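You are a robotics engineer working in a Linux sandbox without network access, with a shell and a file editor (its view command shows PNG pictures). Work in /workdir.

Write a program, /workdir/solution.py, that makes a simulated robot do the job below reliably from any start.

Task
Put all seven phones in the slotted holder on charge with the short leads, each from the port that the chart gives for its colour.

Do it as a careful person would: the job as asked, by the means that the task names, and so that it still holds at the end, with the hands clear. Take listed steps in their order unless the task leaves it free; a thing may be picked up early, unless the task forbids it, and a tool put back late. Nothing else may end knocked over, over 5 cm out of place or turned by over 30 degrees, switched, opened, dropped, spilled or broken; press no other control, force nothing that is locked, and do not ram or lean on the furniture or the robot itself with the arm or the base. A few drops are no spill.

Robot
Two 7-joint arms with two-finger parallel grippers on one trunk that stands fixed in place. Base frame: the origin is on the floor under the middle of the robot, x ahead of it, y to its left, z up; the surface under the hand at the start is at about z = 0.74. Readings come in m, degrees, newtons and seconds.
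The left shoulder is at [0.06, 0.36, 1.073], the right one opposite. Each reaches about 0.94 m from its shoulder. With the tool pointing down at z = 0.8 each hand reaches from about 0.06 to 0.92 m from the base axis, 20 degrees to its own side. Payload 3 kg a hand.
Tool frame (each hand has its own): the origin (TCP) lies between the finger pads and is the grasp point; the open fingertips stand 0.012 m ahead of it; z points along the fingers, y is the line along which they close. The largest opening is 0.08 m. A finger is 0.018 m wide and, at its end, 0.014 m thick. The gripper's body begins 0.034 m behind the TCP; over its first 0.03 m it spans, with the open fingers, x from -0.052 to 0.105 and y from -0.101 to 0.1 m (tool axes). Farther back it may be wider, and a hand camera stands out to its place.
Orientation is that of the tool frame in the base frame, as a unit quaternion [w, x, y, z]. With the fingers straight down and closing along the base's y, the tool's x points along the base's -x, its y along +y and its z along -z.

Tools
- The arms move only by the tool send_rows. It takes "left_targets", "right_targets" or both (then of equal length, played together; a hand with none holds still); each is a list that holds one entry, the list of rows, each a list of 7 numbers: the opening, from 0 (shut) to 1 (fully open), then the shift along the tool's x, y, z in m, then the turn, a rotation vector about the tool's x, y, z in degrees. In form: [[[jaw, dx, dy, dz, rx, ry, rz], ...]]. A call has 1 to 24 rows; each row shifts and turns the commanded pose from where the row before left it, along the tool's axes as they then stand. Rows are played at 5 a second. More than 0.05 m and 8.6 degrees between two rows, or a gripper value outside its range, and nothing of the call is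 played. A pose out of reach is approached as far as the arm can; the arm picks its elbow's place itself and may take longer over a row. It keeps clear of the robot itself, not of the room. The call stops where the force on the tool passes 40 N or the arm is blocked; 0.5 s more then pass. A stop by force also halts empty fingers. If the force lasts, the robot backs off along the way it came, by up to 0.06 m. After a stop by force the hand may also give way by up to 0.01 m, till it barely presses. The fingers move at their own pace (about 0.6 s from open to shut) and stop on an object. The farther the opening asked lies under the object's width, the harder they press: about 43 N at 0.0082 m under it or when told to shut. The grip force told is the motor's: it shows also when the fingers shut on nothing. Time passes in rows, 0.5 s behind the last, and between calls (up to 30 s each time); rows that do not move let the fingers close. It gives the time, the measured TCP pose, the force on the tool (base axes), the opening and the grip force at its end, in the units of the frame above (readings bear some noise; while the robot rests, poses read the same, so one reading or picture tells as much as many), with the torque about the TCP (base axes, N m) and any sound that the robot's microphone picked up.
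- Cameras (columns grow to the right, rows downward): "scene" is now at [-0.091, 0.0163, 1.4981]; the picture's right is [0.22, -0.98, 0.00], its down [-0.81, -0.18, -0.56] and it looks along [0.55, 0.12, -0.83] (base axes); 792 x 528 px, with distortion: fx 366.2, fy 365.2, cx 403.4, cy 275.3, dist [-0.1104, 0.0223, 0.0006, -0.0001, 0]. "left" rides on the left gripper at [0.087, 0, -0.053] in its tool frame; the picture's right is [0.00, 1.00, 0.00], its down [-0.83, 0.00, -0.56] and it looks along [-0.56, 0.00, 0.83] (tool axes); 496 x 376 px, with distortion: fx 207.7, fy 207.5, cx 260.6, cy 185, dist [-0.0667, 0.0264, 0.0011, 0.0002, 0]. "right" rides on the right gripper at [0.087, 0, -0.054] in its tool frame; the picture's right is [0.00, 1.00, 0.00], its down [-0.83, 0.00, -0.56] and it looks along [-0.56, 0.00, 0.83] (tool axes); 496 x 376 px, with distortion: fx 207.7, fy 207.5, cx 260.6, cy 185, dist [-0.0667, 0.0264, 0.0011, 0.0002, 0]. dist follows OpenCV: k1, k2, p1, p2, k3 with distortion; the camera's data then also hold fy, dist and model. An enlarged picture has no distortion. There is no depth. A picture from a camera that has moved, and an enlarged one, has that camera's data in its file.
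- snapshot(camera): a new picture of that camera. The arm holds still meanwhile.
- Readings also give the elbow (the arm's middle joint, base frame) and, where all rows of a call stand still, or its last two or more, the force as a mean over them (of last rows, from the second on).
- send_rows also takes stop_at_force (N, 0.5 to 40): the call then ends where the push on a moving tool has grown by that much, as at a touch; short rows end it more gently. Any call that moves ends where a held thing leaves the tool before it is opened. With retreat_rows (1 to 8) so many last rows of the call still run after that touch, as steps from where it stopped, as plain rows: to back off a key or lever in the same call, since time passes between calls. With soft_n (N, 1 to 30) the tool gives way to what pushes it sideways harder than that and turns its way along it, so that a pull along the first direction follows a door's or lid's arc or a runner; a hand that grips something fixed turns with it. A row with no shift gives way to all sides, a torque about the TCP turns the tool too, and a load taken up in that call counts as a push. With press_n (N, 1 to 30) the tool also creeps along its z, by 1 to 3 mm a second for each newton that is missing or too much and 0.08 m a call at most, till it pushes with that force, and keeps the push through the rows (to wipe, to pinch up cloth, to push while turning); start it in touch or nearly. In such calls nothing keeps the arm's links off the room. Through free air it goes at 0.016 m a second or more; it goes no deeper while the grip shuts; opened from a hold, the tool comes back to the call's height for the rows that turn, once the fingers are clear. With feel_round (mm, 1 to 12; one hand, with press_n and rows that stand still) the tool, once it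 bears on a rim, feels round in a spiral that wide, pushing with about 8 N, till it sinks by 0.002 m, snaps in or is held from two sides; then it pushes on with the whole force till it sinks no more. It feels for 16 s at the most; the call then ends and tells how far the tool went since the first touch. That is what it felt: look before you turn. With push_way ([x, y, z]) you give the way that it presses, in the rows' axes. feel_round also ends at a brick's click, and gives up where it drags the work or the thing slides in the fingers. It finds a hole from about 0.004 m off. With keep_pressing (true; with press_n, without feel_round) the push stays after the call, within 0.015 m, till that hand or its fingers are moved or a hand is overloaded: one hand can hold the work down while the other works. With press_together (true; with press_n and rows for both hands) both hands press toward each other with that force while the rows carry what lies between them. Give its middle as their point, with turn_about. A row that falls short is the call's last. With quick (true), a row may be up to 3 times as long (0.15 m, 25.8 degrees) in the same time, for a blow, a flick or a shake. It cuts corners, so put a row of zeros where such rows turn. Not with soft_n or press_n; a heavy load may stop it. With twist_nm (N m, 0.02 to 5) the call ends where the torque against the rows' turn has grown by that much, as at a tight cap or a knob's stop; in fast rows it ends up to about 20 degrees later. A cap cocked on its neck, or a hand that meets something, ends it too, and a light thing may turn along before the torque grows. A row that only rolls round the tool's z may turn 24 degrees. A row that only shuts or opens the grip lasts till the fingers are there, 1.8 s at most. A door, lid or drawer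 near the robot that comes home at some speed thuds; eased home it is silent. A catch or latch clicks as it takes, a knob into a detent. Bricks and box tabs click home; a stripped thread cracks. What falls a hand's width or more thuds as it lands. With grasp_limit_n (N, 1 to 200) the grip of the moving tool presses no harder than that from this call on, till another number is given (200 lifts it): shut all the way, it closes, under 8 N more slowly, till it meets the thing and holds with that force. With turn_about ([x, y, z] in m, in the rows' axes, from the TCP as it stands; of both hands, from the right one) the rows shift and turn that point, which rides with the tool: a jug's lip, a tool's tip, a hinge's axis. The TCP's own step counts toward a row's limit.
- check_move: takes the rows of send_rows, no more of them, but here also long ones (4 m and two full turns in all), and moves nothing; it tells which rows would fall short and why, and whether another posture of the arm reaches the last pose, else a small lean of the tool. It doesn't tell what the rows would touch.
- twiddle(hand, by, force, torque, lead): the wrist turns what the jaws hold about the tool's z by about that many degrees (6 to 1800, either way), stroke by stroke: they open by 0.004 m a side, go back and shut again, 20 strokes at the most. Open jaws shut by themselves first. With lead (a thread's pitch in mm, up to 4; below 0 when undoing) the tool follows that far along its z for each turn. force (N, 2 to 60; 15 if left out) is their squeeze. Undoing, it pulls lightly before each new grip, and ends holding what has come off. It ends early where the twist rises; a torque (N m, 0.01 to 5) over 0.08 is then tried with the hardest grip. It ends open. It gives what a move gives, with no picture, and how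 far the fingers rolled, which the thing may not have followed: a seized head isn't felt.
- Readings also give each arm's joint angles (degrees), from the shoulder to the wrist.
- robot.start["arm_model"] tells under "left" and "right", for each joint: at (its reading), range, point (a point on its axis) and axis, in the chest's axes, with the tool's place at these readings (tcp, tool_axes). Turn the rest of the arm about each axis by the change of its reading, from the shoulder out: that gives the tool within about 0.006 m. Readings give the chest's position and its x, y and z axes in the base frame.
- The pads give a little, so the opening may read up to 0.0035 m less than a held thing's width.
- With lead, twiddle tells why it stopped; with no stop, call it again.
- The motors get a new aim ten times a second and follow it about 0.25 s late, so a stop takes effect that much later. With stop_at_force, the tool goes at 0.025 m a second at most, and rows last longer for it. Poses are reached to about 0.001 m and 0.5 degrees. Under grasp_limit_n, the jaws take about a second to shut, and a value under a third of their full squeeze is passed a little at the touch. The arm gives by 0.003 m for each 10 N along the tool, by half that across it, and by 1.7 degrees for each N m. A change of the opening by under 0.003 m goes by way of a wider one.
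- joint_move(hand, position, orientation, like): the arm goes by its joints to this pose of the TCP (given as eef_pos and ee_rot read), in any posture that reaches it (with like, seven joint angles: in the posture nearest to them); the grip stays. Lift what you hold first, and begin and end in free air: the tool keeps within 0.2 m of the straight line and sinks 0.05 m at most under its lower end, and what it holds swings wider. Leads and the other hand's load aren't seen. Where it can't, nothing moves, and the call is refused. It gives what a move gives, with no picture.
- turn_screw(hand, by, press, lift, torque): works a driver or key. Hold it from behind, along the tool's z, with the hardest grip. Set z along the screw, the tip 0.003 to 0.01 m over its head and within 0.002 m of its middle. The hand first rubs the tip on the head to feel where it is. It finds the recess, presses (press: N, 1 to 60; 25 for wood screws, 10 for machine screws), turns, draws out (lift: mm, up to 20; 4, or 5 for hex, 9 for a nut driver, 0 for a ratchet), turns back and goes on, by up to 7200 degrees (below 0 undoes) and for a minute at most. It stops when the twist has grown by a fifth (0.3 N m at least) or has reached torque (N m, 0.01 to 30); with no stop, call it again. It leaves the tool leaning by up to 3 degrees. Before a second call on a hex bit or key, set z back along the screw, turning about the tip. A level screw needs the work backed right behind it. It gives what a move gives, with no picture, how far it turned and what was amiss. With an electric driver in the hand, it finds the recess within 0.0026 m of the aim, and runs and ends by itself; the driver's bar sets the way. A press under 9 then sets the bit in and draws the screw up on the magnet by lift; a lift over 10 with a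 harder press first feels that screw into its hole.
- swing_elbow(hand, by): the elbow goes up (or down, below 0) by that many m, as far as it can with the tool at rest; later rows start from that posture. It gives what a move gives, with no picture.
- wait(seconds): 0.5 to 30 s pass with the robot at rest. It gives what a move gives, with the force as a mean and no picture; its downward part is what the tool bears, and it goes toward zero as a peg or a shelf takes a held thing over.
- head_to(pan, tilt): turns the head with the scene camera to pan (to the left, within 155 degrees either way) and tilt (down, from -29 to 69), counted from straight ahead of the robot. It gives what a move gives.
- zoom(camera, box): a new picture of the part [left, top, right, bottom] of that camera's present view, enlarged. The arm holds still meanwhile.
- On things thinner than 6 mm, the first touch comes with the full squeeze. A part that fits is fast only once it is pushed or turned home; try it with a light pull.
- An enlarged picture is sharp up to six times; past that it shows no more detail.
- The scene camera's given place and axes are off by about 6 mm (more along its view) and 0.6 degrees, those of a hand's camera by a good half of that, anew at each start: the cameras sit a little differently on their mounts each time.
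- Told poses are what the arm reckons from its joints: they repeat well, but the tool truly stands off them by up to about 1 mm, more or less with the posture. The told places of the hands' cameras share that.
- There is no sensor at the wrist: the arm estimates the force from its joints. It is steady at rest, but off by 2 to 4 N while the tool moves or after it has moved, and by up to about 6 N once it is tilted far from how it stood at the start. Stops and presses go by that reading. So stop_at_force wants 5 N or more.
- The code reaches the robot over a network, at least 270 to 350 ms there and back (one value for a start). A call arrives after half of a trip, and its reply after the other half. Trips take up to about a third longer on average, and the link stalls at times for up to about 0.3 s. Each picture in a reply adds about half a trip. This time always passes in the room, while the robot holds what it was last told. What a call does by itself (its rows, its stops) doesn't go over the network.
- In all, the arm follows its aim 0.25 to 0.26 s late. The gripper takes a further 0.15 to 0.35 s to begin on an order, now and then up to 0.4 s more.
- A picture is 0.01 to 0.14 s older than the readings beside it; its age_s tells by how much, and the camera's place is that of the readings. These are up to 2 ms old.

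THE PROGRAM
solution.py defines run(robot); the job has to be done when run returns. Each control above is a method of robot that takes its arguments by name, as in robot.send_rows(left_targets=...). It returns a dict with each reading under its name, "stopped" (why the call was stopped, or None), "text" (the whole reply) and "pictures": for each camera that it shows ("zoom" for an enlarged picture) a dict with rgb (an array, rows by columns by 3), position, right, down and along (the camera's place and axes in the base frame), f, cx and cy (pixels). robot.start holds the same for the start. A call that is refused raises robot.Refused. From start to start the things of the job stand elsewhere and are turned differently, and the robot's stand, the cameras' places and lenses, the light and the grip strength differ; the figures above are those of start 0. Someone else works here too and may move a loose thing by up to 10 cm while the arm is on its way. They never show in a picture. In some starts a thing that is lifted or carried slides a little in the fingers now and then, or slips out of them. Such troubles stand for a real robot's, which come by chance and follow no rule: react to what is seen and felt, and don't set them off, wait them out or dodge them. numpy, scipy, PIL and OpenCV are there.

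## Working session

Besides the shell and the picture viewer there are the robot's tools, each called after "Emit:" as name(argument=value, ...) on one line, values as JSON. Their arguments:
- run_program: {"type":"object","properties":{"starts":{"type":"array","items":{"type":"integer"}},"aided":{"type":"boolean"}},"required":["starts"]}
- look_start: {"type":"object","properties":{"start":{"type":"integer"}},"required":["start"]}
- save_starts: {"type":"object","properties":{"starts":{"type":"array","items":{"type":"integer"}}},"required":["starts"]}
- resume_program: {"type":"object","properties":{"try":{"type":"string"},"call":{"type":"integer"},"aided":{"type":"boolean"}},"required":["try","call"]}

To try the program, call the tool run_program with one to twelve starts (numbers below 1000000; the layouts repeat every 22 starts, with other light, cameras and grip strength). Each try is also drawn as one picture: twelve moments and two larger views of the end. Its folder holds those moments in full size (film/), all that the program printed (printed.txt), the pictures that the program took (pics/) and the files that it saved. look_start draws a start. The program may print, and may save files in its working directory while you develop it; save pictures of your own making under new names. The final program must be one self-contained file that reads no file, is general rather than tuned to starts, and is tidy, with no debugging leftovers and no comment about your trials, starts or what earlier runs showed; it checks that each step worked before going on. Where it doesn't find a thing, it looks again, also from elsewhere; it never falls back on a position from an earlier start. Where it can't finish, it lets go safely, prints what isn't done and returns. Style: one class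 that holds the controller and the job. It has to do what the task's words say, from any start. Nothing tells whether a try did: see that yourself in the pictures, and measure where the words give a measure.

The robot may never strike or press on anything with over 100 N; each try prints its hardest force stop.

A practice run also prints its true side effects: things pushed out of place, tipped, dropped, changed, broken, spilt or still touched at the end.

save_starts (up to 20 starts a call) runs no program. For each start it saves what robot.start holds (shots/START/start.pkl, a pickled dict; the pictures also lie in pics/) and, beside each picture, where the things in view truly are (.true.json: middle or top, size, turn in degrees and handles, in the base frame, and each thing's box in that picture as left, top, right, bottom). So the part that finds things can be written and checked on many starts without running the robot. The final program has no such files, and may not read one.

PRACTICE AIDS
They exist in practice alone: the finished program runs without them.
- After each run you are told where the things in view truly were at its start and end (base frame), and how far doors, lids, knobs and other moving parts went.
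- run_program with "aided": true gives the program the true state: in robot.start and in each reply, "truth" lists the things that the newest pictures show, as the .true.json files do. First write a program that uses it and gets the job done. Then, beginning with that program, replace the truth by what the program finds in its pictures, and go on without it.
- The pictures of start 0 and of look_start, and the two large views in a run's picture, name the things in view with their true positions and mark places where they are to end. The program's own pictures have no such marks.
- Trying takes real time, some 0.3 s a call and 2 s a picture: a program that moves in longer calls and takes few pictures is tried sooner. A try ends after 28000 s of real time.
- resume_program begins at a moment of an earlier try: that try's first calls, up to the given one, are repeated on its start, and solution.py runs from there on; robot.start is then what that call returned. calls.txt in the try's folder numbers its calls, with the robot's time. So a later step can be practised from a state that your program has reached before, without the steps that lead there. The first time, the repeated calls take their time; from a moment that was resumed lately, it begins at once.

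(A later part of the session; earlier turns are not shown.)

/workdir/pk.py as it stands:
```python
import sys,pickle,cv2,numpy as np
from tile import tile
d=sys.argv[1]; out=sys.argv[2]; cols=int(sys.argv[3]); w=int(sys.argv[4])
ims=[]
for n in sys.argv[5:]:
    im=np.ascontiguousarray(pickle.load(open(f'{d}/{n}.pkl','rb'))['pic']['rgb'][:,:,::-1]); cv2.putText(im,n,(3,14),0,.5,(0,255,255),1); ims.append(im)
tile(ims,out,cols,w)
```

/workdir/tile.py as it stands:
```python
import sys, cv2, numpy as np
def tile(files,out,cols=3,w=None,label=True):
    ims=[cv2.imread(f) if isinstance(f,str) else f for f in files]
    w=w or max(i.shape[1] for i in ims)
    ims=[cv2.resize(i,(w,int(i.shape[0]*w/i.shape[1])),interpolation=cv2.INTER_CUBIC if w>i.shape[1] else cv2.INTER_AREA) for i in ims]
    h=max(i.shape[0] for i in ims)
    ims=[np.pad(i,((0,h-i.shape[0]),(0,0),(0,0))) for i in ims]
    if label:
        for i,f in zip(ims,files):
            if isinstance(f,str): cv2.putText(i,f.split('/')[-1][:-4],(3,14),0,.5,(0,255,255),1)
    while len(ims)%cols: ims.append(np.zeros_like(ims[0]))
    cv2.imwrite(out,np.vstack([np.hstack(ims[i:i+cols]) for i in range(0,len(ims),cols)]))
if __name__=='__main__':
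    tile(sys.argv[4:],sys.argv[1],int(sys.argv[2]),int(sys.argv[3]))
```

Emit:
run_program(starts=[0], aided=true)

```text
start 0: the program crashed; ended at 137 s after 76 calls; force stops 0; side effects: ch lead1 a is still touched; picture: runs/008_start0/film.png
truly, at the start (base frame, m): short lead middle [0.355, 0.024, 0.742]; wide plug middle [0.347, 0.21, 0.744], turned 91.0 degrees; slim plug middle [0.363, -0.16, 0.743], turned 94.0 degrees; short lead middle [0.384, 0.09, 0.742]; wide plug middle [0.393, 0.276, 0.744], turned 86.0 degrees; slim plug middle [0.376, -0.093, 0.743], turned 88.0 degrees; short lead middle [0.402, 0.028, 0.742]; wide plug middle [0.407, 0.214, 0.744], turned 87.0 degrees; slim plug middle [0.396, -0.156, 0.743], turned 89.0 degrees; short lead middle [0.433, 0.086, 0.742]; wide plug middle [0.433, 0.272, 0.744], turned 88.0 degrees; slim plug middle [0.433, -0.098, 0.743], turned 93.0 degrees; short lead middle [0.458, 0.042, 0.742]; wide plug middle [0.458, 0.228, 0.744], turned 88.0 degrees; slim plug middle [0.458, -0.142, 0.743], turned 93.0 degrees; short lead middle [0.483, 0.086, 0.742]
truly, at the end (base frame, m): short lead middle [0.534, -0.03, 0.799]; wide plug middle [0.568, -0.049, 0.813], turned 90.0 degrees; short lead middle [0.4, 0.01, 0.814]; wide plug middle [0.418, 0.078, 0.878], turned 90.0 degrees; short lead middle [0.401, 0.028, 0.742]; wide plug middle [0.407, 0.214, 0.744], turned 89.0 degrees; short lead middle [0.433, 0.086, 0.742]; wide plug middle [0.433, 0.272, 0.744], turned 88.0 degrees; short lead middle [0.458, 0.042, 0.742]; wide plug middle [0.458, 0.228, 0.744], turned 88.0 degrees; short lead middle [0.483, 0.086, 0.742]; wide plug middle [0.483, 0.272, 0.744], turned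 88.0 degrees; short lead middle [0.505, 0.036, 0.742]; wide plug middle [0.502, 0.222, 0.744], turned 89.0 degrees; green phone middle [0.634, 0.103, 0.813], turned -90.0 degrees; white phone middle [0.634, 0.065, 0.813], turned -90.0 degrees
5 0.864 ] err [-2.9  0.9 -3.9] 1.09 F [-0.4, 1.0, 0.8] t 109.4 q [-13.3, 27.1, 43.6, 128.9, -28.5, 27.9, 87.7]
 go left [0.4489 0.0525 0.984 ] err [-0.5 -1.  -3. ] 1.24 F [1.3, -1.7, 0.8] t 111.0 q [-30.1, -10.9, 67.8, 139.3, 22.3, 40.5, 57.9]
 go left [0.45 0.36 1.05] err [ 1.2 -1.9  2.1] 1.51 F [0.8, -1.3, 0.4] t 113.5 q [-27.5, -28.7, 26.6, 147.2, 13.3, 60.5, -11.2]
{'name': 'wide plug', 'centre': [0.393, 0.276, 0.744], 'size': [0.008, 0.016, 0.038], 'yaw': 86.0, 'tilt': 90, 'foot_top_z': [0.74, 0.748]} {'name': 'short lead', 'centre': [0.384, 0.09, 0.742], 'corners': [[0.377, -0.079, 0.743], [0.377, -0.079, 0.743], [0.392, 0.259, 0.744], [0.392, 0.259, 0.744]], 'top_z': 0.744}
dir (np.float64(1.9582898852971846), np.int64(84))
 go left [0.3943 0.2881 0.8342] err [-0.3 -0.3 -0.3] 0.37 F [-0.4, -2.2, 1.4] t 120.9 q [5.6, -1.0, 8.8, 165.0, 34.3, 17.5, -114.7]
 go left [0.3943 0.2881 0.7692] err [-0.4 -0.3  0.7] 0.31 F [0.0, -1.3, 0.8] t 122.1 q [2.4, 15.5, 15.4, 159.0, 56.6, 7.1, -135.1]
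 go left [0.3943 0.2881 0.7542] err [-0.6 -0.9  0.6] 0.22 F [-0.1, -0.1, -0.8] t 123.8 q [-0.3, 19.5, 18.5, 157.2, 60.9, 4.4, -139.7]
 jaws {'left': (0.015, 42.8, [0.5, 0.0, -0.4])} None 125.4
 go left [0.3942 0.2677 0.854 ] err [-0.   0.  -0.3] 0.0 F [0.1, -1.8, 0.2] t 127.5 q [8.8, -5.2, 7.9, 165.1, 31.2, 20.8, -108.6]
width 0.015
 go left [0.4176 0.0937 0.876 ] err [ 0.1 -0.1  0.2] 0.38 F [-0.9, -0.6, 0.7] t 130.9 q [15.8, 6.5, 8.4, 150.3, 96.1, 47.8, -151.2]
 go right [0.379  0.0445 0.9911] err [-184.9   -8.5   17.4] 49.65 F [0.6, -0.8, -1.8] t 130.9 q [-51.7, 87.9, 77.7, 159.1, -138.9, 15.3, 93.4]
 go right [0.3892 0.0648 0.8908] err [-174.3   41.9   45. ] 49.77 F [1.1, -0.1, -2.3] t 132.6 q [-37.4, 98.6, 69.7, 143.9, -149.0, 17.3, 92.8]
 go right [0.4155 0.0687 0.8869] err [-183.2   54.8   60.7] 49.76 F [-1.1, -1.6, -3.4] t 134.5 q [-34.4, 97.3, 72.4, 140.5, -144.6, 16.2, 91.6]
 jaws {'right': (0.0, 34.1, [-0.4, -0.7, -2.7])} None 136.6
Traceback (most recent call last):
  File "solution.py", line 168, in run
    plug(b,i,'wide',port(k),f'{i}w')
    ~~~~^^^^^^^^^^^^^^^^^^^^^^^^^^^^
  File "solution.py", line 150, in plug
    if b.st[Bh+'_width']<0.004: raise Exception('missed')
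                                ^^^^^^^^^^^^^^^^^^^^^^^^^
Exception: missed
```

```bash
cd /workdir; grep -v "stops so far" runs/008_start0/printed.txt | sed -n 18,75p | cut -c1-220; python3 pk.py runs/008_start0 viz/a.png 4 496 0ws 0sf 0sg0 0sg1 0sg2 0sh1 0sa 0sb 0ss
```

```text
 go right [ 0.5058 -0.0499  0.8757] err [0.2 0.1 0.4] 0.13 F [0.5, 0.2, -0.6] t 29.6 q [62.1, 16.6, -25.6, 134.4, 3.0, 22.9, 35.3]
 go right [ 0.5658 -0.0499  0.8557] err [-0.4 -0.6 -0.3] 0.24 F [-0.1, -0.3, 0.1] t 30.9 q [54.2, 25.5, -21.4, 124.1, 8.7, 24.3, 27.8]
 go right [ 0.5658 -0.0499  0.8397] err [-0.4 -0.5  0.3] 0.19 F [1.1, 0.4, 0.4] t 32.0 q [53.4, 27.5, -20.3, 123.8, 9.6, 22.5, 27.4]
STOPPED stopped in row 6 (right hand): the force on the tool changed by as much as was asked; the commanded pose now lies on the row's line, as far along as the tool got
 go right [ 0.5658 -0.0499  0.8227] err [0.4 0.6 5.9] 0.29 F [4.5, 1.4, -0.6] t 34.7 q [52.8, 29.0, -19.5, 123.7, 10.1, 20.7, 27.1]
depth short by [0.3961 0.6    2.9351]
stopped in row 5 (right hand): it sank and bears again, or is held from two sides; the commanded pose is now the measured one
   >> the right tool went since the first touch: [-0.0012, -0.0005, -0.002]
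   >> heard: snap
after feel [-0.6039 -0.1     0.4351] [0.6, 0.1, -0.7] 41.7
 jaws {'right': (0.0181, 0.1, [0.9, 0.3, -0.7])} None 44.0
 go right [ 0.5552 -0.05    0.8561] err [ 0.4 -0.2 -0.3] 0.38 F [1.0, 0.8, 0.0] t 45.0 q [56.0, 24.1, -22.2, 128.1, 7.9, 18.7, 29.8]
 go right [ 0.4752 -0.05    0.9761] err [ 1.6 -0.6  0.4] 0.16 F [0.3, 0.4, -1.3] t 46.7 q [67.7, -1.7, -30.3, 138.9, -14.0, 32.5, 49.2]
 go right [ 0.45 -0.28  1.05] err [ 1.3 -1.   0.4] 0.57 F [0.9, 0.5, -2.4] t 49.0 q [53.8, -32.2, -40.0, 146.4, -22.5, 61.2, 29.4]
{'name': 'slim plug', 'centre': [0.36, -0.148, 0.747], 'size': [0.007, 0.012, 0.034], 'yaw': -84.0, 'tilt': 89, 'foot_top_z': [0.74, 0.754]} {'name': 'short lead', 'centre': [0.508, -0.126, 0.797], 'corners': [[0.374, -0
dir (np.float64(1.8549423608097613), np.int64(184))
 go right [ 0.3469 -0.1489  0.8342] err [-0.2  0.1  0.4] 0.14 F [-0.5, 0.6, -1.0] t 55.2 q [17.7, 1.2, 11.0, 165.4, -45.5, 6.2, 69.5]
 go right [ 0.3469 -0.1489  0.7692] err [-0.3  0.2  0.3] 0.14 F [0.3, 1.3, 0.0] t 56.7 q [24.3, 18.6, -0.1, 152.2, -95.5, 3.4, 115.3]
 go right [ 0.3469 -0.1489  0.7542] err [-0.5 -0.1 -0.4] 0.18 F [0.1, -0.3, -0.1] t 58.6 q [3.4, 23.4, 19.9, 150.5, -102.4, 11.0, 118.6]
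 jaws {'right': (0.0059, 43.0, [0.6, 0.3, 0.2])} None 60.1
 go right [ 0.3465 -0.1289  0.8538] err [ 0.2 -0.1 -0.5] 0.11 F [0.4, -0.9, -0.3] t 62.4 q [1.2, -3.3, 35.7, 166.0, -22.5, 9.1, 54.7]
width 0.0059
 go right [0.4176 0.0348 0.9024] err [-0.1  0.1 -0.5] 0.13 F [0.3, 0.5, -2.5] t 67.1 q [-39.6, 79.8, 65.5, 122.1, -148.9, -10.0, 51.0]
 go left [0.4176 0.0412 1.0496] err [ 0.5 -0.1  0.1] 0.58 F [-0.4, -1.5, 1.4] t 67.1 q [-22.5, -28.4, 56.5, 140.0, 50.7, 55.7, 93.6]
 go left [0.4176 0.0357 0.9397] err [2.1 0.  0.2] 0.28 F [-0.9, -0.4, 1.5] t 68.7 q [-34.8, -7.9, 76.4, 145.1, 47.0, 31.1, 92.6]
 go left [0.4176 0.0557 0.9217] err [ 0.9 -0.5  0.7] 0.26 F [-0.5, -0.9, 1.5] t 70.7 q [-35.7, -5.2, 76.0, 147.6, 47.1, 27.8, 89.8]
 jaws {'left': (0.0059, 42.9, [-4.5, -0.4, 2.7])} None 72.7
 jaws {'right': (0.0298, 0.1, [1.2, -0.2, -2.6])} None 74.9
 go right [ 0.4176 -0.0027  0.9161] err [-0.4 -0.2  0. ] 0.26 F [0.8, -0.7, -0.9] t 76.0 q [-44.8, 75.1, 65.3, 125.7, -147.5, -13.8, 50.7]
 go right [ 0.4176 -0.1027  0.9661] err [ 0.3 -0.1  0.4] 0.32 F [0.3, -0.6, -1.5] t 77.5 q [-58.6, 60.0, 66.1, 133.0, -141.1, -27.5, 47.8]
 go right [ 0.45 -0.28  1.05] err [-14.9  80.7 -38.7] 49.87 F [0.6, 0.5, -1.1] t 80.3 q [-100.6, 10.6, 105.6, 137.0, -142.8, -32.5, 117.8]
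 go left [0.5717 0.027  0.9558] err [-65.7  12.7 -13.8] 41.32 F [-1.3, -2.2, 1.6] t 80.3 q [-24.7, 16.1, 59.5, 130.4, -15.6, 36.7, 84.9]
   >> right hand out of reach, approached as far as the arm can: row 9 (row 9: joint 6, 7 at its end (1 is at the shoulder); short by 0.004 m and 2.0 degrees)
 go left [0.6317 0.027  0.9358] err [-81.6  43.7 -26.6] 41.32 F [1.4, -1.1, 0.3] t 81.6 q [-21.5, 23.6, 51.1, 126.2, -22.5, 35.5, 84.0]
 go left [0.6317 0.027  0.9198] err [-83.6  40.1 -25.4] 41.32 F [0.4, -2.6, 1.2] t 82.7 q [-20.5, 25.9, 50.1, 126.1, -26.0, 34.2, 86.6]
 go left [0.6317 0.027  0.9028] err [-85.5  36.2 -25.5] 40.98 F [0.6, -2.0, 1.0] t 85.2 q [-17.9, 27.9, 47.5, 125.9, -28.2, 32.7, 88.1]
depth short by [-85.4857  36.2    -28.5392]
None
   >> the left tool went since the first touch: [-0.0034, -0.001, -0.0013]
after feel [-92.7857  25.5    -71.8392] [2.2, -0.8, 9.9] 105.2
 jaws {'left': (0.0179, 0.0, [-0.5, 0.1, 1.6])} None 108.1
 go left [0.5289 0.0525 0.864 ] err [-2.9  0.9 -3.9] 1.09 F [-0.4, 1.0, 0.8] t 109.4 q [-13.3, 27.1, 43.6, 128.9, -28.5, 27.9, 87.7]
 go left [0.4489 0.0525 0.984 ] err [-0.5 -1.  -3. ] 1.24 F [1.3, -1.7, 0.8] t 111.0 q [-30.1, -10.9, 67.8, 139.3, 22.3, 40.5, 57.9]
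 go left [0.45 0.36 1.05] err [ 1.2 -1.9  2.1] 1.51 F [0.8, -1.3, 0.4] t 113.5 q [-27.5, -28.7, 26.6, 147.2, 13.3, 60.5, -11.2]
{'name': 'wide plug', 'centre': [0.393, 0.276, 0.744], 'size': [0.008, 0.016, 0.038], 'yaw': 86.0, 'tilt': 90, 'foot_top_z': [0.74, 0.748]} {'name': 'short lead', 'centre': [0.384, 0.09, 0.742], 'corners': [[0.377, -0.07
dir (np.float64(1.9582898852971846), np.int64(84))
 go left [0.3943 0.2881 0.8342] err [-0.3 -0.3 -0.3] 0.37 F [-0.4, -2.2, 1.4] t 120.9 q [5.6, -1.0, 8.8, 165.0, 34.3, 17.5, -114.7]
 go left [0.3943 0.2881 0.7692] err [-0.4 -0.3  0.7] 0.31 F [0.0, -1.3, 0.8] t 122.1 q [2.4, 15.5, 15.4, 159.0, 56.6, 7.1, -135.1]
 go left [0.3943 0.2881 0.7542] err [-0.6 -0.9  0.6] 0.22 F [-0.1, -0.1, -0.8] t 123.8 q [-0.3, 19.5, 18.5, 157.2, 60.9, 4.4, -139.7]
 jaws {'left': (0.015, 42.8, [0.5, 0.0, -0.4])} None 125.4
 go left [0.3942 0.2677 0.854 ] err [-0.   0.  -0.3] 0.0 F [0.1, -1.8, 0.2] t 127.5 q [8.8, -5.2, 7.9, 165.1, 31.2, 20.8, -108.6]
width 0.015
 go left [0.4176 0.0937 0.876 ] err [ 0.1 -0.1  0.2] 0.38 F [-0.9, -0.6, 0.7] t 130.9 q [15.8, 6.5, 8.4, 150.3, 96.1, 47.8, -151.2]
 go right [0.379  0.0445 0.9911] err [-184.9   -8.5   17.4] 49.65 F [0.6, -0.8, -1.8] t 130.9 q [-51.7, 87.9, 77.7, 159.1, -138.9, 15.3, 93.4]
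 go right [0.3892 0.0648 0.8908] err [-174.3   41.9   45. ] 49.77 F [1.1, -0.1, -2.3] t 132.6 q [-37.4, 98.6, 69.7, 143.9, -149.0, 17.3, 92.8]
 go right [0.4155 0.0687 0.8869] err [-183.2   54.8   60.7] 49.76 F [-1.1, -1.6, -3.4] t 134.5 q [-34.4, 97.3, 72.4, 140.5, -144.6, 16.2, 91.6]
 jaws {'right': (0.0, 34.1, [-0.4, -0.7, -2.7])} None 136.6
Traceback (most recent call last):
```

View /workdir/viz/a.png

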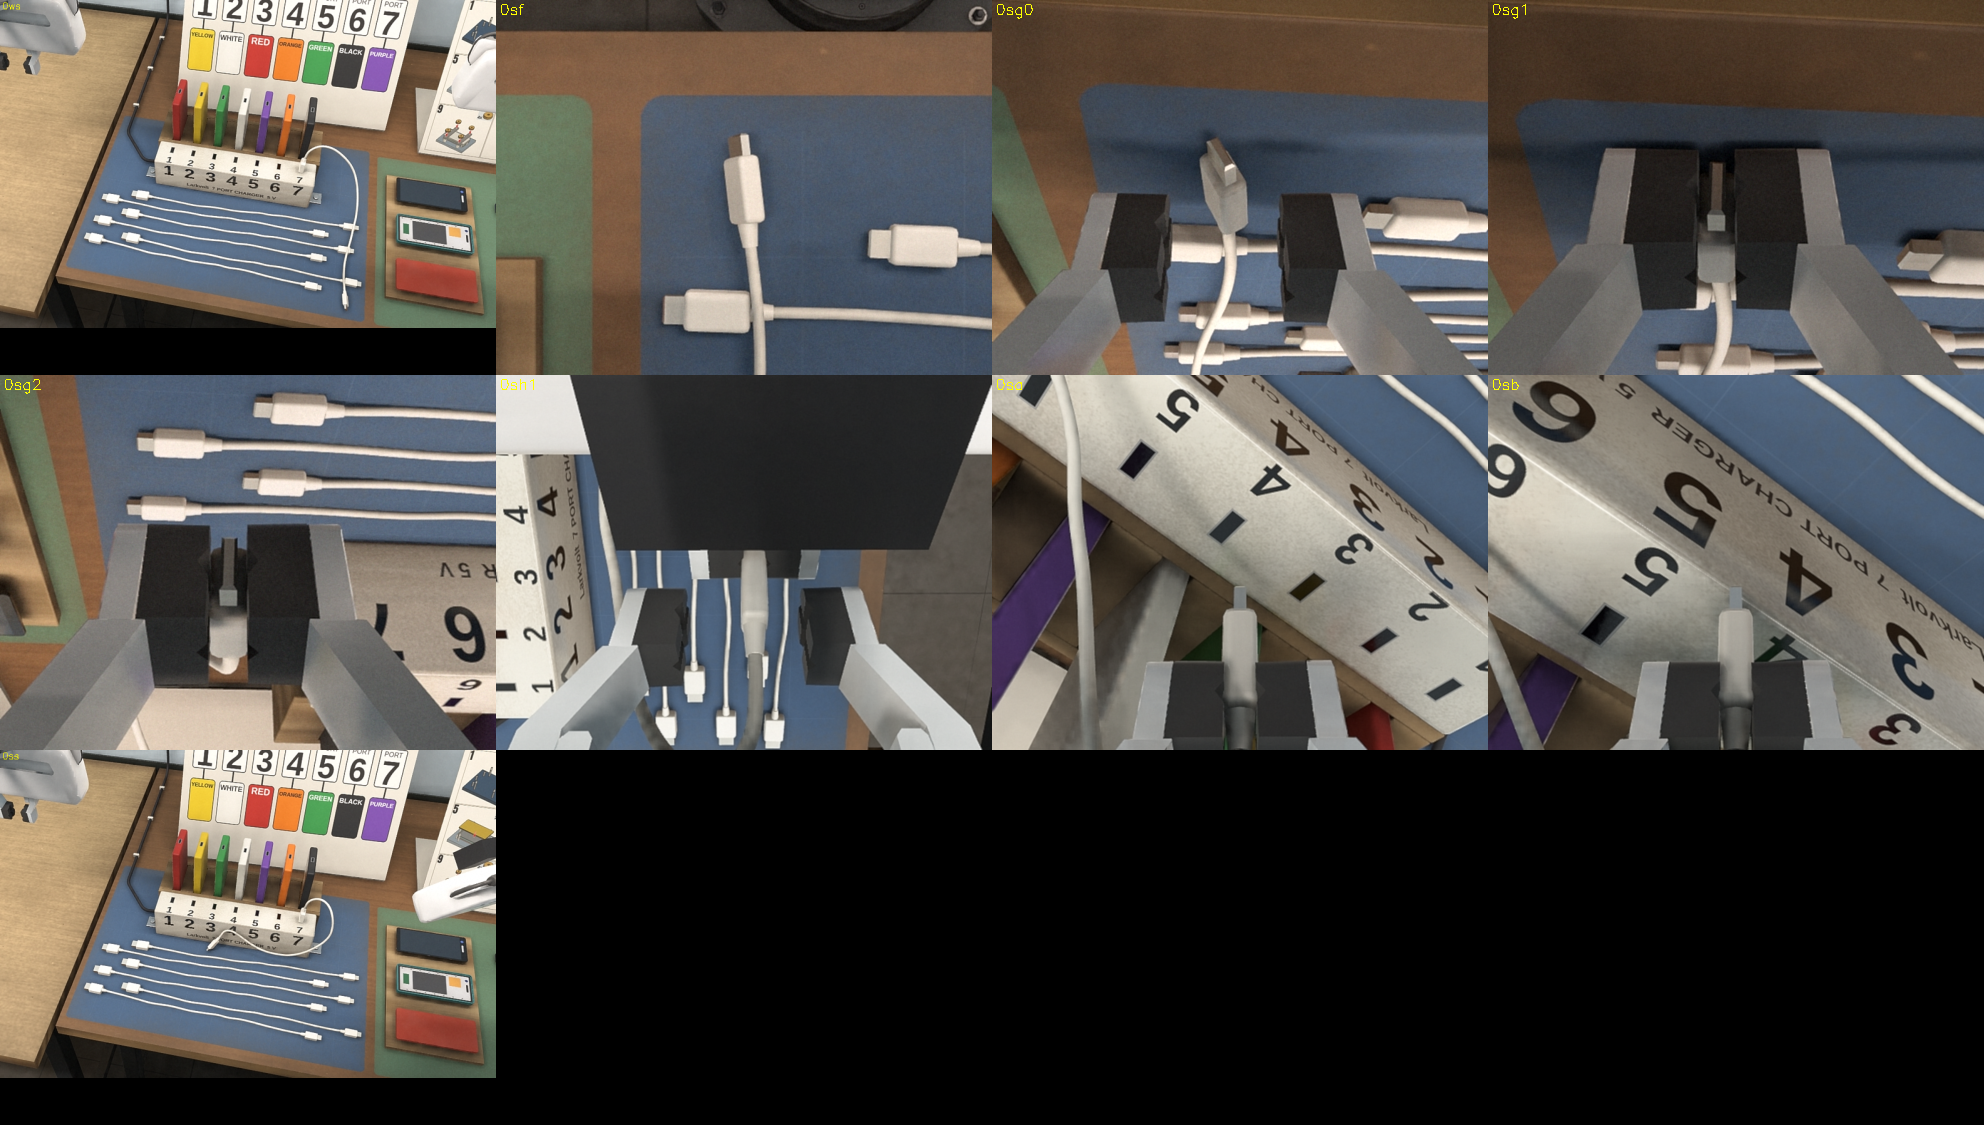

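```bash
cd /workdir && ls && cat base2.py && cat kin.py && cat geo.py
```

```text
ba0.pkl
base.py
base2.py
geo.py
kin.py
mont.py
pics
pk.py
runs
shots
solution.py
start0
t1.py
t2.py
t3.py
tile.py
viz
import numpy as np, cv2, pickle, time
from scipy.spatial.transform import Rotation as Rot
np.set_printoptions(precision=4,suppress=True,linewidth=200)
def quat2R(q): return Rot.from_quat([q[1],q[2],q[3],q[0]]).as_matrix()
def R2quat(R):
    q=Rot.from_matrix(R).as_quat(); return [float(q[3]),float(q[0]),float(q[1]),float(q[2])]
def rot(axis,deg):
    a=np.array(axis,float); return Rot.from_rotvec(a/np.linalg.norm(a)*np.radians(deg)).as_matrix()
DOWN=np.diag([-1.,1,-1]); X,Y,Z=np.eye(3)
def T(p=(0,0,0),R=np.eye(3)):
    M=np.eye(4);M[:3,:3]=R;M[:3,3]=p;return M
inv=np.linalg.inv
def frame(z,y):
    z=np.array(z,float);z/=np.linalg.norm(z);y=np.array(y,float);y=y-z*(y@z);y/=np.linalg.norm(y)
    return np.stack([np.cross(y,z),y,z],1)
def proj(cam,P):
    P=np.atleast_2d(P)-cam['position']
    c=np.stack([P@cam['right'],P@cam['down'],P@cam['along']],1)
    x=c[:,0]/c[:,2];y=c[:,1]/c[:,2]
    k1,k2,p1,p2,k3=cam.get('dist',np.zeros(5))
    r=x*x+y*y;d=1+k1*r+k2*r*r+k3*r**3
    xd=x*d+2*p1*x*y+p2*(r+2*x*x);yd=y*d+p1*(r+2*y*y)+2*p2*x*y
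    return np.stack([xd*cam['f']+cam['cx'],yd*cam.get('fy',cam['f'])+cam['cy']],1)
CAMP=np.array([0.087,0,-0.053]); CAMR=np.array([[0,1,0],[-.8268,0,-.5625],[-.5625,0,.8268]]).T
def campose(c,along,right):
    R=np.array(frame(along,np.cross(along,right)))@CAMR.T
    return T(np.array(c)-R@CAMP,R)
class B:
    def __init__(s,robot):
        s.r=robot; s.st=robot.start; s.jaw={h:min(1,s.st[h+'_width']/.08) if s.st[h+'_grip_force']<5 else 0 for h in('left','right')}
        s.cmd={h:s.pose(h) for h in s.jaw}
    def pose(s,h): return T(s.st[h+'_eef_pos'],quat2R(s.st[h+'_ee_rot']))
    def count(s,A,Bm,step,ang):
        return max(1,int(np.ceil(max(np.linalg.norm(A[:3,3]-Bm[:3,3])/step,np.degrees(Rot.from_matrix(A[:3,:3].T@Bm[:3,:3]).magnitude())/ang))))
    def rows(s,h,A,Bm,n):
        R0=A[:3,:3]; rv=Rot.from_matrix(R0.T@Bm[:3,:3]).as_rotvec(); d=(Bm[:3,3]-A[:3,3])/n
        return [[s.jaw[h]]+[float(v) for v in (R0@Rot.from_rotvec(rv*i/n).as_matrix()).T@d]+[float(v) for v in np.degrees(rv)/n] for i in range(n)]
    def go(s,step=0.04,ang=7,opt={},**tg):
        n=max(s.count(s.cmd[h],M,step,ang) for h,M in tg.items())
        rows={h:s.rows(h,s.cmd[h],M,n) for h,M in tg.items()}
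        ok=True
        for i in range(0,n,24):
            s.st=s.r.send_rows(**{h+'_targets':[rows[h][i:i+24]] for h in rows},**opt)
            if s.st['stopped']: print('STOPPED',s.st['stopped']); ok=False; break
        for h,M in tg.items():
            P=s.pose(h)
            print(' go',h,M[:3,3],'err',np.round((P-M)[:3,3]*1000,1),round(np.degrees(Rot.from_matrix(P[:3,:3].T@M[:3,:3]).magnitude()),2),'F',s.st[h+'_wrist_force'],'t',s.st['t'],'q',s.st[h+'_joint angles'])
            s.cmd[h]=M.copy() if ok else P
        s.extra()
        return ok
    def extra(s):
        for l in s.st['text'].split('\n'):
            if not l.startswith(('t:','left_','right_','chest','head','left joints','right joints','stopped in')): print('   >>',l)
    def jaws(s,**k):
        for h,w in k.items(): s.jaw[h]=w/0.08
        s.st=s.r.send_rows(**{h+'_targets':[[[s.jaw[h],0,0,0,0,0,0]]] for h in k})
        print(' jaws',{h:(s.st[h+'_width'],s.st[h+'_grip_force'],s.st[h+'_wrist_force']) for h in k},s.st['stopped'],s.st['t']); s.extra()
    def keep(s,name,rep,key):
        d={k:v for k,v in rep.items() if k!='pictures'}; d['pic']=rep['pictures'][key]
        pickle.dump(d,open(f'{name}.pkl','wb')); s.truth=rep.get('truth')
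    def snap(s,cam,name):
        r=s.r.snapshot(camera=cam); s.keep(name,r,cam); return r['pictures'][cam]
    def zoom(s,cam,box,name):
        r=s.r.zoom(camera=cam,box=[int(b) for b in box]); s.keep(name,r,'zoom'); return r['pictures']['zoom']
    def zoomat(b,h,P,mag,name):
        c=dict(b.lens[h])
        if h!='scene':
            M=b.pose(h); Rc=M[:3,:3]@CAMR
            c.update(position=M[:3,3]+M[:3,:3]@CAMP,right=Rc[:,0],down=Rc[:,1],along=Rc[:,2])
        u=proj(c,np.array(P))[0]; H,W=(528,792) if h=='scene' else (376,496)
        w,hh=W/mag/2,H/mag/2
        u=np.clip(u,[w,hh],[W-w,H-hh])
        return b.zoom(h,[u[0]-w,u[1]-hh,u[0]+w,u[1]+hh],name)
    lens={'scene':{"position": np.array([-0.091, 0.0163, 1.4981]), "right": np.array([0.2185, -0.9758, 0.0]), "down": np.array([-0.8052, -0.1803, -0.5649]), "along": np.array([0.5512, 0.1235, -0.8252]), "f": 366.2, "cx": 403.4, "cy": 275.3, "fy": 365.2, "dist": [-0.1104, 0.0223, 0.0006, -0.0001, 0]}}
    lens['left']=lens['right']={"f": 207.7, "cx": 260.6, "cy": 185.0, "fy": 207.5, "dist": [-0.0667, 0.0264, 0.0011, 0.0002, 0]}
def up(M,d): return T(np.array(d,float) if np.ndim(d) else Z*d)@M
# plug frame: origin at the shoulder, z toward the tip, x across the width, y across the thickness
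def lying(centre,yaw,sign,back):
    a=np.array([np.cos(np.radians(yaw)),np.sin(np.radians(yaw)),0])*sign
    return T(np.array(centre)+a*back,frame(a,Z))
def sidegrip(psi,a0,t0):
    s,c=np.sin(np.radians(psi)),np.cos(np.radians(psi))
    z=np.array([0,-c,-s]); x=np.array([0,-s,c]); R=np.stack([x,np.cross(z,x),z],1)
    corner=np.array([0,t0,a0])
    return T(corner-z*0.012-x*0.009*np.sign(psi),R)
def topgrip(psi,a_rear,t_low):
    s,c=np.sin(np.radians(psi)),np.cos(np.radians(psi))
    z=np.array([0,-c,-s]); x=np.array([0,-s,c]); R=np.stack([x,np.cross(z,x),z],1)
    corner=np.array([0,t_low+0.018*s,a_rear])
    return T(corner-z*0.012+x*0.009,R)
def flatgrip(phi,sgn,a_front,w_mid=0):
    s,c=np.sin(np.radians(phi)),np.cos(np.radians(phi))
    w=np.array([sgn,0,0.]); a=np.array([0,0,1.]); z=a*c+w*s; x=a*s-w*c
    return T(a*(a_front-0.009*abs(s))+w*w_mid-z*0.012,np.stack([x,np.cross(z,x),z],1))
def true_plug(b,i,kind):
    tr=b.truth; tr=tr['things'] if isinstance(tr,dict) else tr
    leads=[n for n,t in enumerate(tr) if t['name']=='short lead']; n=leads[i]
    t=[u for u in tr[n+1:n+3] if u['name']==kind+' plug'][0]; c=np.array(t['centre'])
    return t,c,tr[n]
def find_plug(b,h,c,kind,name):
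    sg=1 if h=='left' else -1
    M=campose([c[0],c[1],0.93],-Z,Y)
    b.st=b.r.joint_move(hand=h,position=[float(v) for v in M[:3,3]],orientation=R2quat(M[:3,:3]),like=[15,15,5,130,0,60,15]); b.cmd[h]=M
    cam=b.zoomat(h,c,3,name)
    g=np.arange(-.03,.03,.00025); Xs,Ys=np.meshgrid(g,g,indexing='ij')
    uv=proj(cam,np.stack([c[0]+Xs,c[1]+Ys,0*Xs+c[2]],-1).reshape(-1,3)).reshape(len(g),len(g),2).astype(np.float32)
    im=cv2.remap(cam['rgb'],uv[...,0],uv[...,1],1); m=(im[...,0]>105)&(im[...,1]>100)
    best=None
    for d in np.arange(0,360,2):
        u=Xs*np.cos(np.radians(d))+Ys*np.sin(np.radians(d)); v=-Xs*np.sin(np.radians(d))+Ys*np.cos(np.radians(d))
        s=m[(abs(u)<.012)&(abs(v)<.004)].mean()+m[(u<-.012)&(u>-.027)&(abs(v)<.002)].mean()-m[(u>.021)&(u<.028)&(abs(v)<.002)].mean()*.5
        if best is None or s>best[0]: best=(s,d)
    print('dir',best); return best[1]
import numpy as np, pickle
from scipy.spatial.transform import Rotation as Rot
from base2 import T,rot,frame,X,Y,Z,DOWN,inv,up,sidegrip,lying
st0=pickle.load(open('/workdir/shots/0/start.pkl','rb'))
def skew(a): return np.array([[0,-a[2],a[1]],[a[2],0,-a[0]],[-a[1],a[0],0]])
class Arm:
    def __init__(s,m,chest=np.array([0,0,1.073])):
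        s.q0=np.radians(m['at']);s.lim=np.radians(m['range']);s.p=np.array(m['point'])+chest;s.a=np.array(m['axis']);s.a/=np.linalg.norm(s.a,axis=1)[:,None]
        s.M=T(np.array(m['tcp'])+chest,Rot.from_matrix(np.array(m['tool_axes']).T).as_matrix()); s.K=[skew(a) for a in s.a]
    def fk(s,q):
        R=np.eye(3);t=np.zeros(3);P=[];A=[]
        for i in range(7):
            P.append(R@s.p[i]+t);A.append(R@s.a[i]);d=q[i]-s.q0[i]
            Ri=np.eye(3)+np.sin(d)*s.K[i]+(1-np.cos(d))*s.K[i]@s.K[i]
            t=t+R@(s.p[i]-Ri@s.p[i]);R=R@Ri
        M=T(t,R)@s.M;P=np.array(P);A=np.array(A)
        return M,P,np.vstack([np.cross(A,M[:3,3]-P).T,A.T])
    def ik(s,M,q,n=80,null=None):
        q=np.array(q,float)
        for k in range(n):
            C,P,J=s.fk(q)
            e=np.r_[M[:3,3]-C[:3,3],Rot.from_matrix(M[:3,:3]@C[:3,:3].T).as_rotvec()]
            Ji=J.T@np.linalg.inv(J@J.T+1e-4*np.eye(6))
            dq=Ji@e
            if null is not None and k<n-15: dq=dq+(np.eye(7)-Ji@J)@null(q)
            elif np.abs(e).max()<1e-4: break
            dq*=min(1,.3/np.abs(dq).max())
            q=np.clip(q+dq,s.lim[:,0],s.lim[:,1])
        return q,np.abs(e).max(),P
    def margin(s,q): return np.degrees(np.minimum(q-s.lim[:,0],s.lim[:,1]-q)).min()
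arms={h:Arm(st0['arm_model'][h]) for h in('left','right')}
def family(h,M,n=40,seed=0):
    A=arms[h];rng=np.random.default_rng(seed);out=[]
    for i in range(n):
        q=np.radians([rng.uniform(-60,100),rng.uniform(0,60),rng.uniform(-80,80),rng.uniform(60,150),rng.uniform(-150,150),rng.uniform(0,100),rng.uniform(-150,90)])
        q,e,P=A.ik(M,q,50)
        if e<1e-3:
            sh=P[0];u=P[4]-sh;u/=np.linalg.norm(u);v=P[3]-sh;v-=u*(v@u);zz=Z-u*u[2];zz/=np.linalg.norm(zz)
            sw=np.degrees(np.arctan2(np.cross(zz,v)@u,zz@v))*(1 if h=='right' else -1)
            out.append((round(sw),round(A.margin(q)),np.round(np.degrees(q)).astype(int),np.round(P[3],2)))
    return sorted(out,key=lambda o:o[0])
def show(h,M,n=30):
    last={}
    for o in family(h,M,n):
        k=(o[0]//15,o[2][4]>0,o[2][1]>0)
        if k not in last and abs(o[0])<100 and o[2][1]>-45: last[k]=1;print('   ',*o)
import numpy as np, cv2, pickle
def proj(cam,P):
    P=np.atleast_2d(P)-cam['position']
    c=np.stack([P@cam['right'],P@cam['down'],P@cam['along']],1)
    x=c[:,0]/c[:,2];y=c[:,1]/c[:,2]
    k1,k2,p1,p2,k3=cam.get('dist',np.zeros(5))
    r=x*x+y*y;d=1+k1*r+k2*r*r+k3*r**3
    xd=x*d+2*p1*x*y+p2*(r+2*x*x);yd=y*d+p1*(r+2*y*y)+2*p2*x*y
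    return np.stack([xd*cam['f']+cam['cx'],yd*cam.get('fy',cam['f'])+cam['cy']],1)
def ray(cam,uv):
    uv=np.atleast_2d(np.array(uv,float))
    K=np.array([[cam['f'],0,cam['cx']],[0,cam.get('fy',cam['f']),cam['cy']],[0,0,1]])
    n=cv2.undistortPoints(uv[:,None],K,np.array(cam.get('dist',np.zeros(5)),float))[:,0]
    d=n[:,:1]*cam['right']+n[:,1:]*cam['down']+cam['along']
    return d/np.linalg.norm(d,axis=1,keepdims=True)
def hit(cam,uv,z):
    d=ray(cam,uv); return cam['position']+d*((z-cam['position'][2])/d[:,2:])
def tri(obs):
    A=np.zeros((3,3));b=np.zeros(3)
    for c,uv in obs:
        d=ray(c,uv)[0];M=np.eye(3)-np.outer(d,d);A+=M;b+=M@c['position']
    p=np.linalg.solve(A,b)
    return p,[np.round(proj(c,p)[0]-uv,1) for c,uv in obs]
def load(p): return pickle.load(open(p,'rb'))['pic']
```

```bash
cd /workdir && cat t2.py && cat t3.py && cat pk.py && tail -n +150 solution.py | head -150
```

```text
from geo import *
from base import quat2R, CAMP, CAMR
from scipy.optimize import least_squares
from scipy.spatial.transform import Rotation as Rot
from tile import tile
np.set_printoptions(precision=4,suppress=True,linewidth=200)
D='runs/004_start0/'
reps=[pickle.load(open(D+f'ba{i}.pkl','rb')) for i in range(9)]
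hands=['left']*6+['right']*3
P=np.array([[0.567,0.178-0.038*i,0.802] for i in range(7)]+[[0.632,0.178-0.038*i,0.88] for i in range(7)])
def patch(cam,c,half=0.012,res=0.0002):
    g=np.arange(-half,half+1e-9,res); Xs,Ys=np.meshgrid(g,g,indexing='ij')
    W=np.stack([c[0]+Xs,c[1]+Ys,np.full_like(Xs,c[2])],-1).reshape(-1,3)
    uv=proj(cam,W).reshape(len(g),len(g),2).astype(np.float32)
    return cv2.remap(cam['rgb'],uv[...,0],uv[...,1],cv2.INTER_LINEAR),g
def find(cam,c,sock):
    im,g=patch(cam,c,0.016); gr=im.astype(np.float32).min(2) if sock else im.astype(np.float32).mean(2)
    a,b=(0.0043,0.0015) if sock else (0.0062,0.0025)
    t=np.arange(-a-0.001,a+0.001+1e-9,0.0002);s=np.arange(-b-0.001,b+0.001+1e-9,0.0002)
    T=1-(np.clip((a-abs(t))/0.0004+.5,0,1)[:,None]*np.clip((b-abs(s))/0.0004+.5,0,1)[None]).astype(np.float32)
    m=cv2.matchTemplate(gr,T,cv2.TM_CCOEFF_NORMED); i,j=np.unravel_index(m.argmax(),m.shape)
    def sp(v): return 0.5*(v[0]-v[2])/(v[0]-2*v[1]+v[2]) if len(v)==3 else 0
    di=sp(m[max(i-1,0):i+2,j]);dj=sp(m[i,max(j-1,0):j+2])
    q=c+[g[0]+(i+di+(len(t)-1)/2)*.0002,g[0]+(j+dj+(len(s)-1)/2)*.0002,0]
    return proj(cam,q)[0],m.max(),im
def adj(r,h,x):
    c=dict(r['pic']); Rc=np.stack([c['right'],c['down'],c['along']],1)
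    Rt=Rc@CAMR.T
    Rn=Rc@Rot.from_rotvec(x[3:]).as_matrix()
    c.update(position=c['position']+Rt@x[:3],right=Rn[:,0],down=Rn[:,1],along=Rn[:,2]); return c
xs={'left':np.zeros(6),'right':np.zeros(6)}
for it in range(2):
    obs=[];ims=[]
    for k,(r,h) in enumerate(zip(reps,hands)):
        for i in range(14):
            uv,s,im=find(adj(r,h,xs[h]),P[i],i>=7); ims.append(im[:,:,::-1].copy())
            if s>0.7: obs.append((k,i,uv))
    def res(v):
        Pn=v[:42].reshape(14,3); cs=[adj(r,h,v[42:48] if h=='left' else v[48:54]) for r,h in zip(reps,hands)]
        return np.concatenate([proj(cs[k],Pn[i])[0]-uv for k,i,uv in obs]+[v[42:45]/.003*.3,v[45:48]/.006*.3,v[48:51]/.003*.3,v[51:54]/.006*.3])
    o=least_squares(res,np.r_[P.ravel(),xs['left'],xs['right']],loss='soft_l1',f_scale=.5)
    P=o.x[:42].reshape(14,3);xs={'left':o.x[42:48],'right':o.x[48:]}
    print(len(obs),np.median(abs(o.fun)));print(P);print(xs)
rr=o.fun[:2*len(obs)].reshape(-1,2)
for k in range(9):
    m=[n for n,ob in enumerate(obs) if ob[0]==k]; print(k,len(m),rr[m].mean(0),rr[m].std(0))
tile(ims[:14*4],'viz/a.png',14,110)
pickle.dump((P,xs),open('ba0.pkl','wb'))
from kin import *
def follow(h,Ms,q):
    A=arms[h];q=np.radians(q);worst=99
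    C=A.fk(q)[0]
    for M in Ms:
        rv=Rot.from_matrix(C[:3,:3].T@M[:3,:3]).as_rotvec()
        for s in np.linspace(0,1,25)[1:]:
            q,e,P=A.ik(T(C[:3,3]*(1-s)+M[:3,3]*s,C[:3,:3]@Rot.from_rotvec(rv*s).as_matrix()),q,30); worst=min(worst,A.margin(q))
        C=M; print('    ',np.round(np.degrees(q)).astype(int),'err %.4f'%e,'margin %.0f'%worst,np.round(P[3],2))
for y in (0.1,-0.05,-0.2):
  for phi in (10,20):
    print(y,phi)
    R=rot(Y,-phi)@DOWN
    follow('right',[T([0.42,y-0.05,1.0],rot(X,30)@R),T([0.42,y,0.9],rot(X,30)@R),T([0.5,y,0.88],R),T([0.555,y,0.825],R)],[4.6, -29.0, -2.7, 143.2, -1.4, 65.8, 2.9])
import sys,pickle,cv2,numpy as np
from tile import tile
d=sys.argv[1]; out=sys.argv[2]; cols=int(sys.argv[3]); w=int(sys.argv[4])
ims=[]
for n in sys.argv[5:]:
    im=np.ascontiguousarray(pickle.load(open(f'{d}/{n}.pkl','rb'))['pic']['rgb'][:,:,::-1]); cv2.putText(im,n,(3,14),0,.5,(0,255,255),1); ims.append(im)
tile(ims,out,cols,w)
    if b.st[Bh+'_width']<0.004: raise Exception('missed')
    GB=inv(b.pose(A)@inv(GA)@Q)@b.pose(Bh); GB[1,3]=0
    b.jaws(**{A:0.03})
    b.go(**{A:b.cmd[A]@T([0,0,-0.04])})
    Pk=T(goal,Rk)
    b.go(**{A:up(b.cmd[A],[0,0.1*sg,0.05])})
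    b.go(**{A:home[A],Bh:up(Pk@GB,[-0.06,0,0.05])})
    b.go(**{Bh:up(Pk@GB,[0,0,0.03])})
    seat(b,Bh,Pk@GB,name)
    b.jaws(**{Bh:0.018})
    b.go(**{Bh:up(b.cmd[Bh],[-0.01,0,0.03])})
    b.go(**{Bh:up(b.cmd[Bh],[-0.08,0,0.12])})
    b.go(**{Bh:home[Bh]})
    b.zoomat('scene',[0.52,0.05,0.83],2.5,name+'s')
def run(robot):
    b=B(robot)
    for i,(k,j) in enumerate([(7,5),(6,7),(5,3),(4,6),(3,1)]):
        if i==0: b.snap('scene','s')
        plug(b,i,'wide',port(k),f'{i}w')
        plug(b,i,'slim',sock(j),f'{i}s')
```

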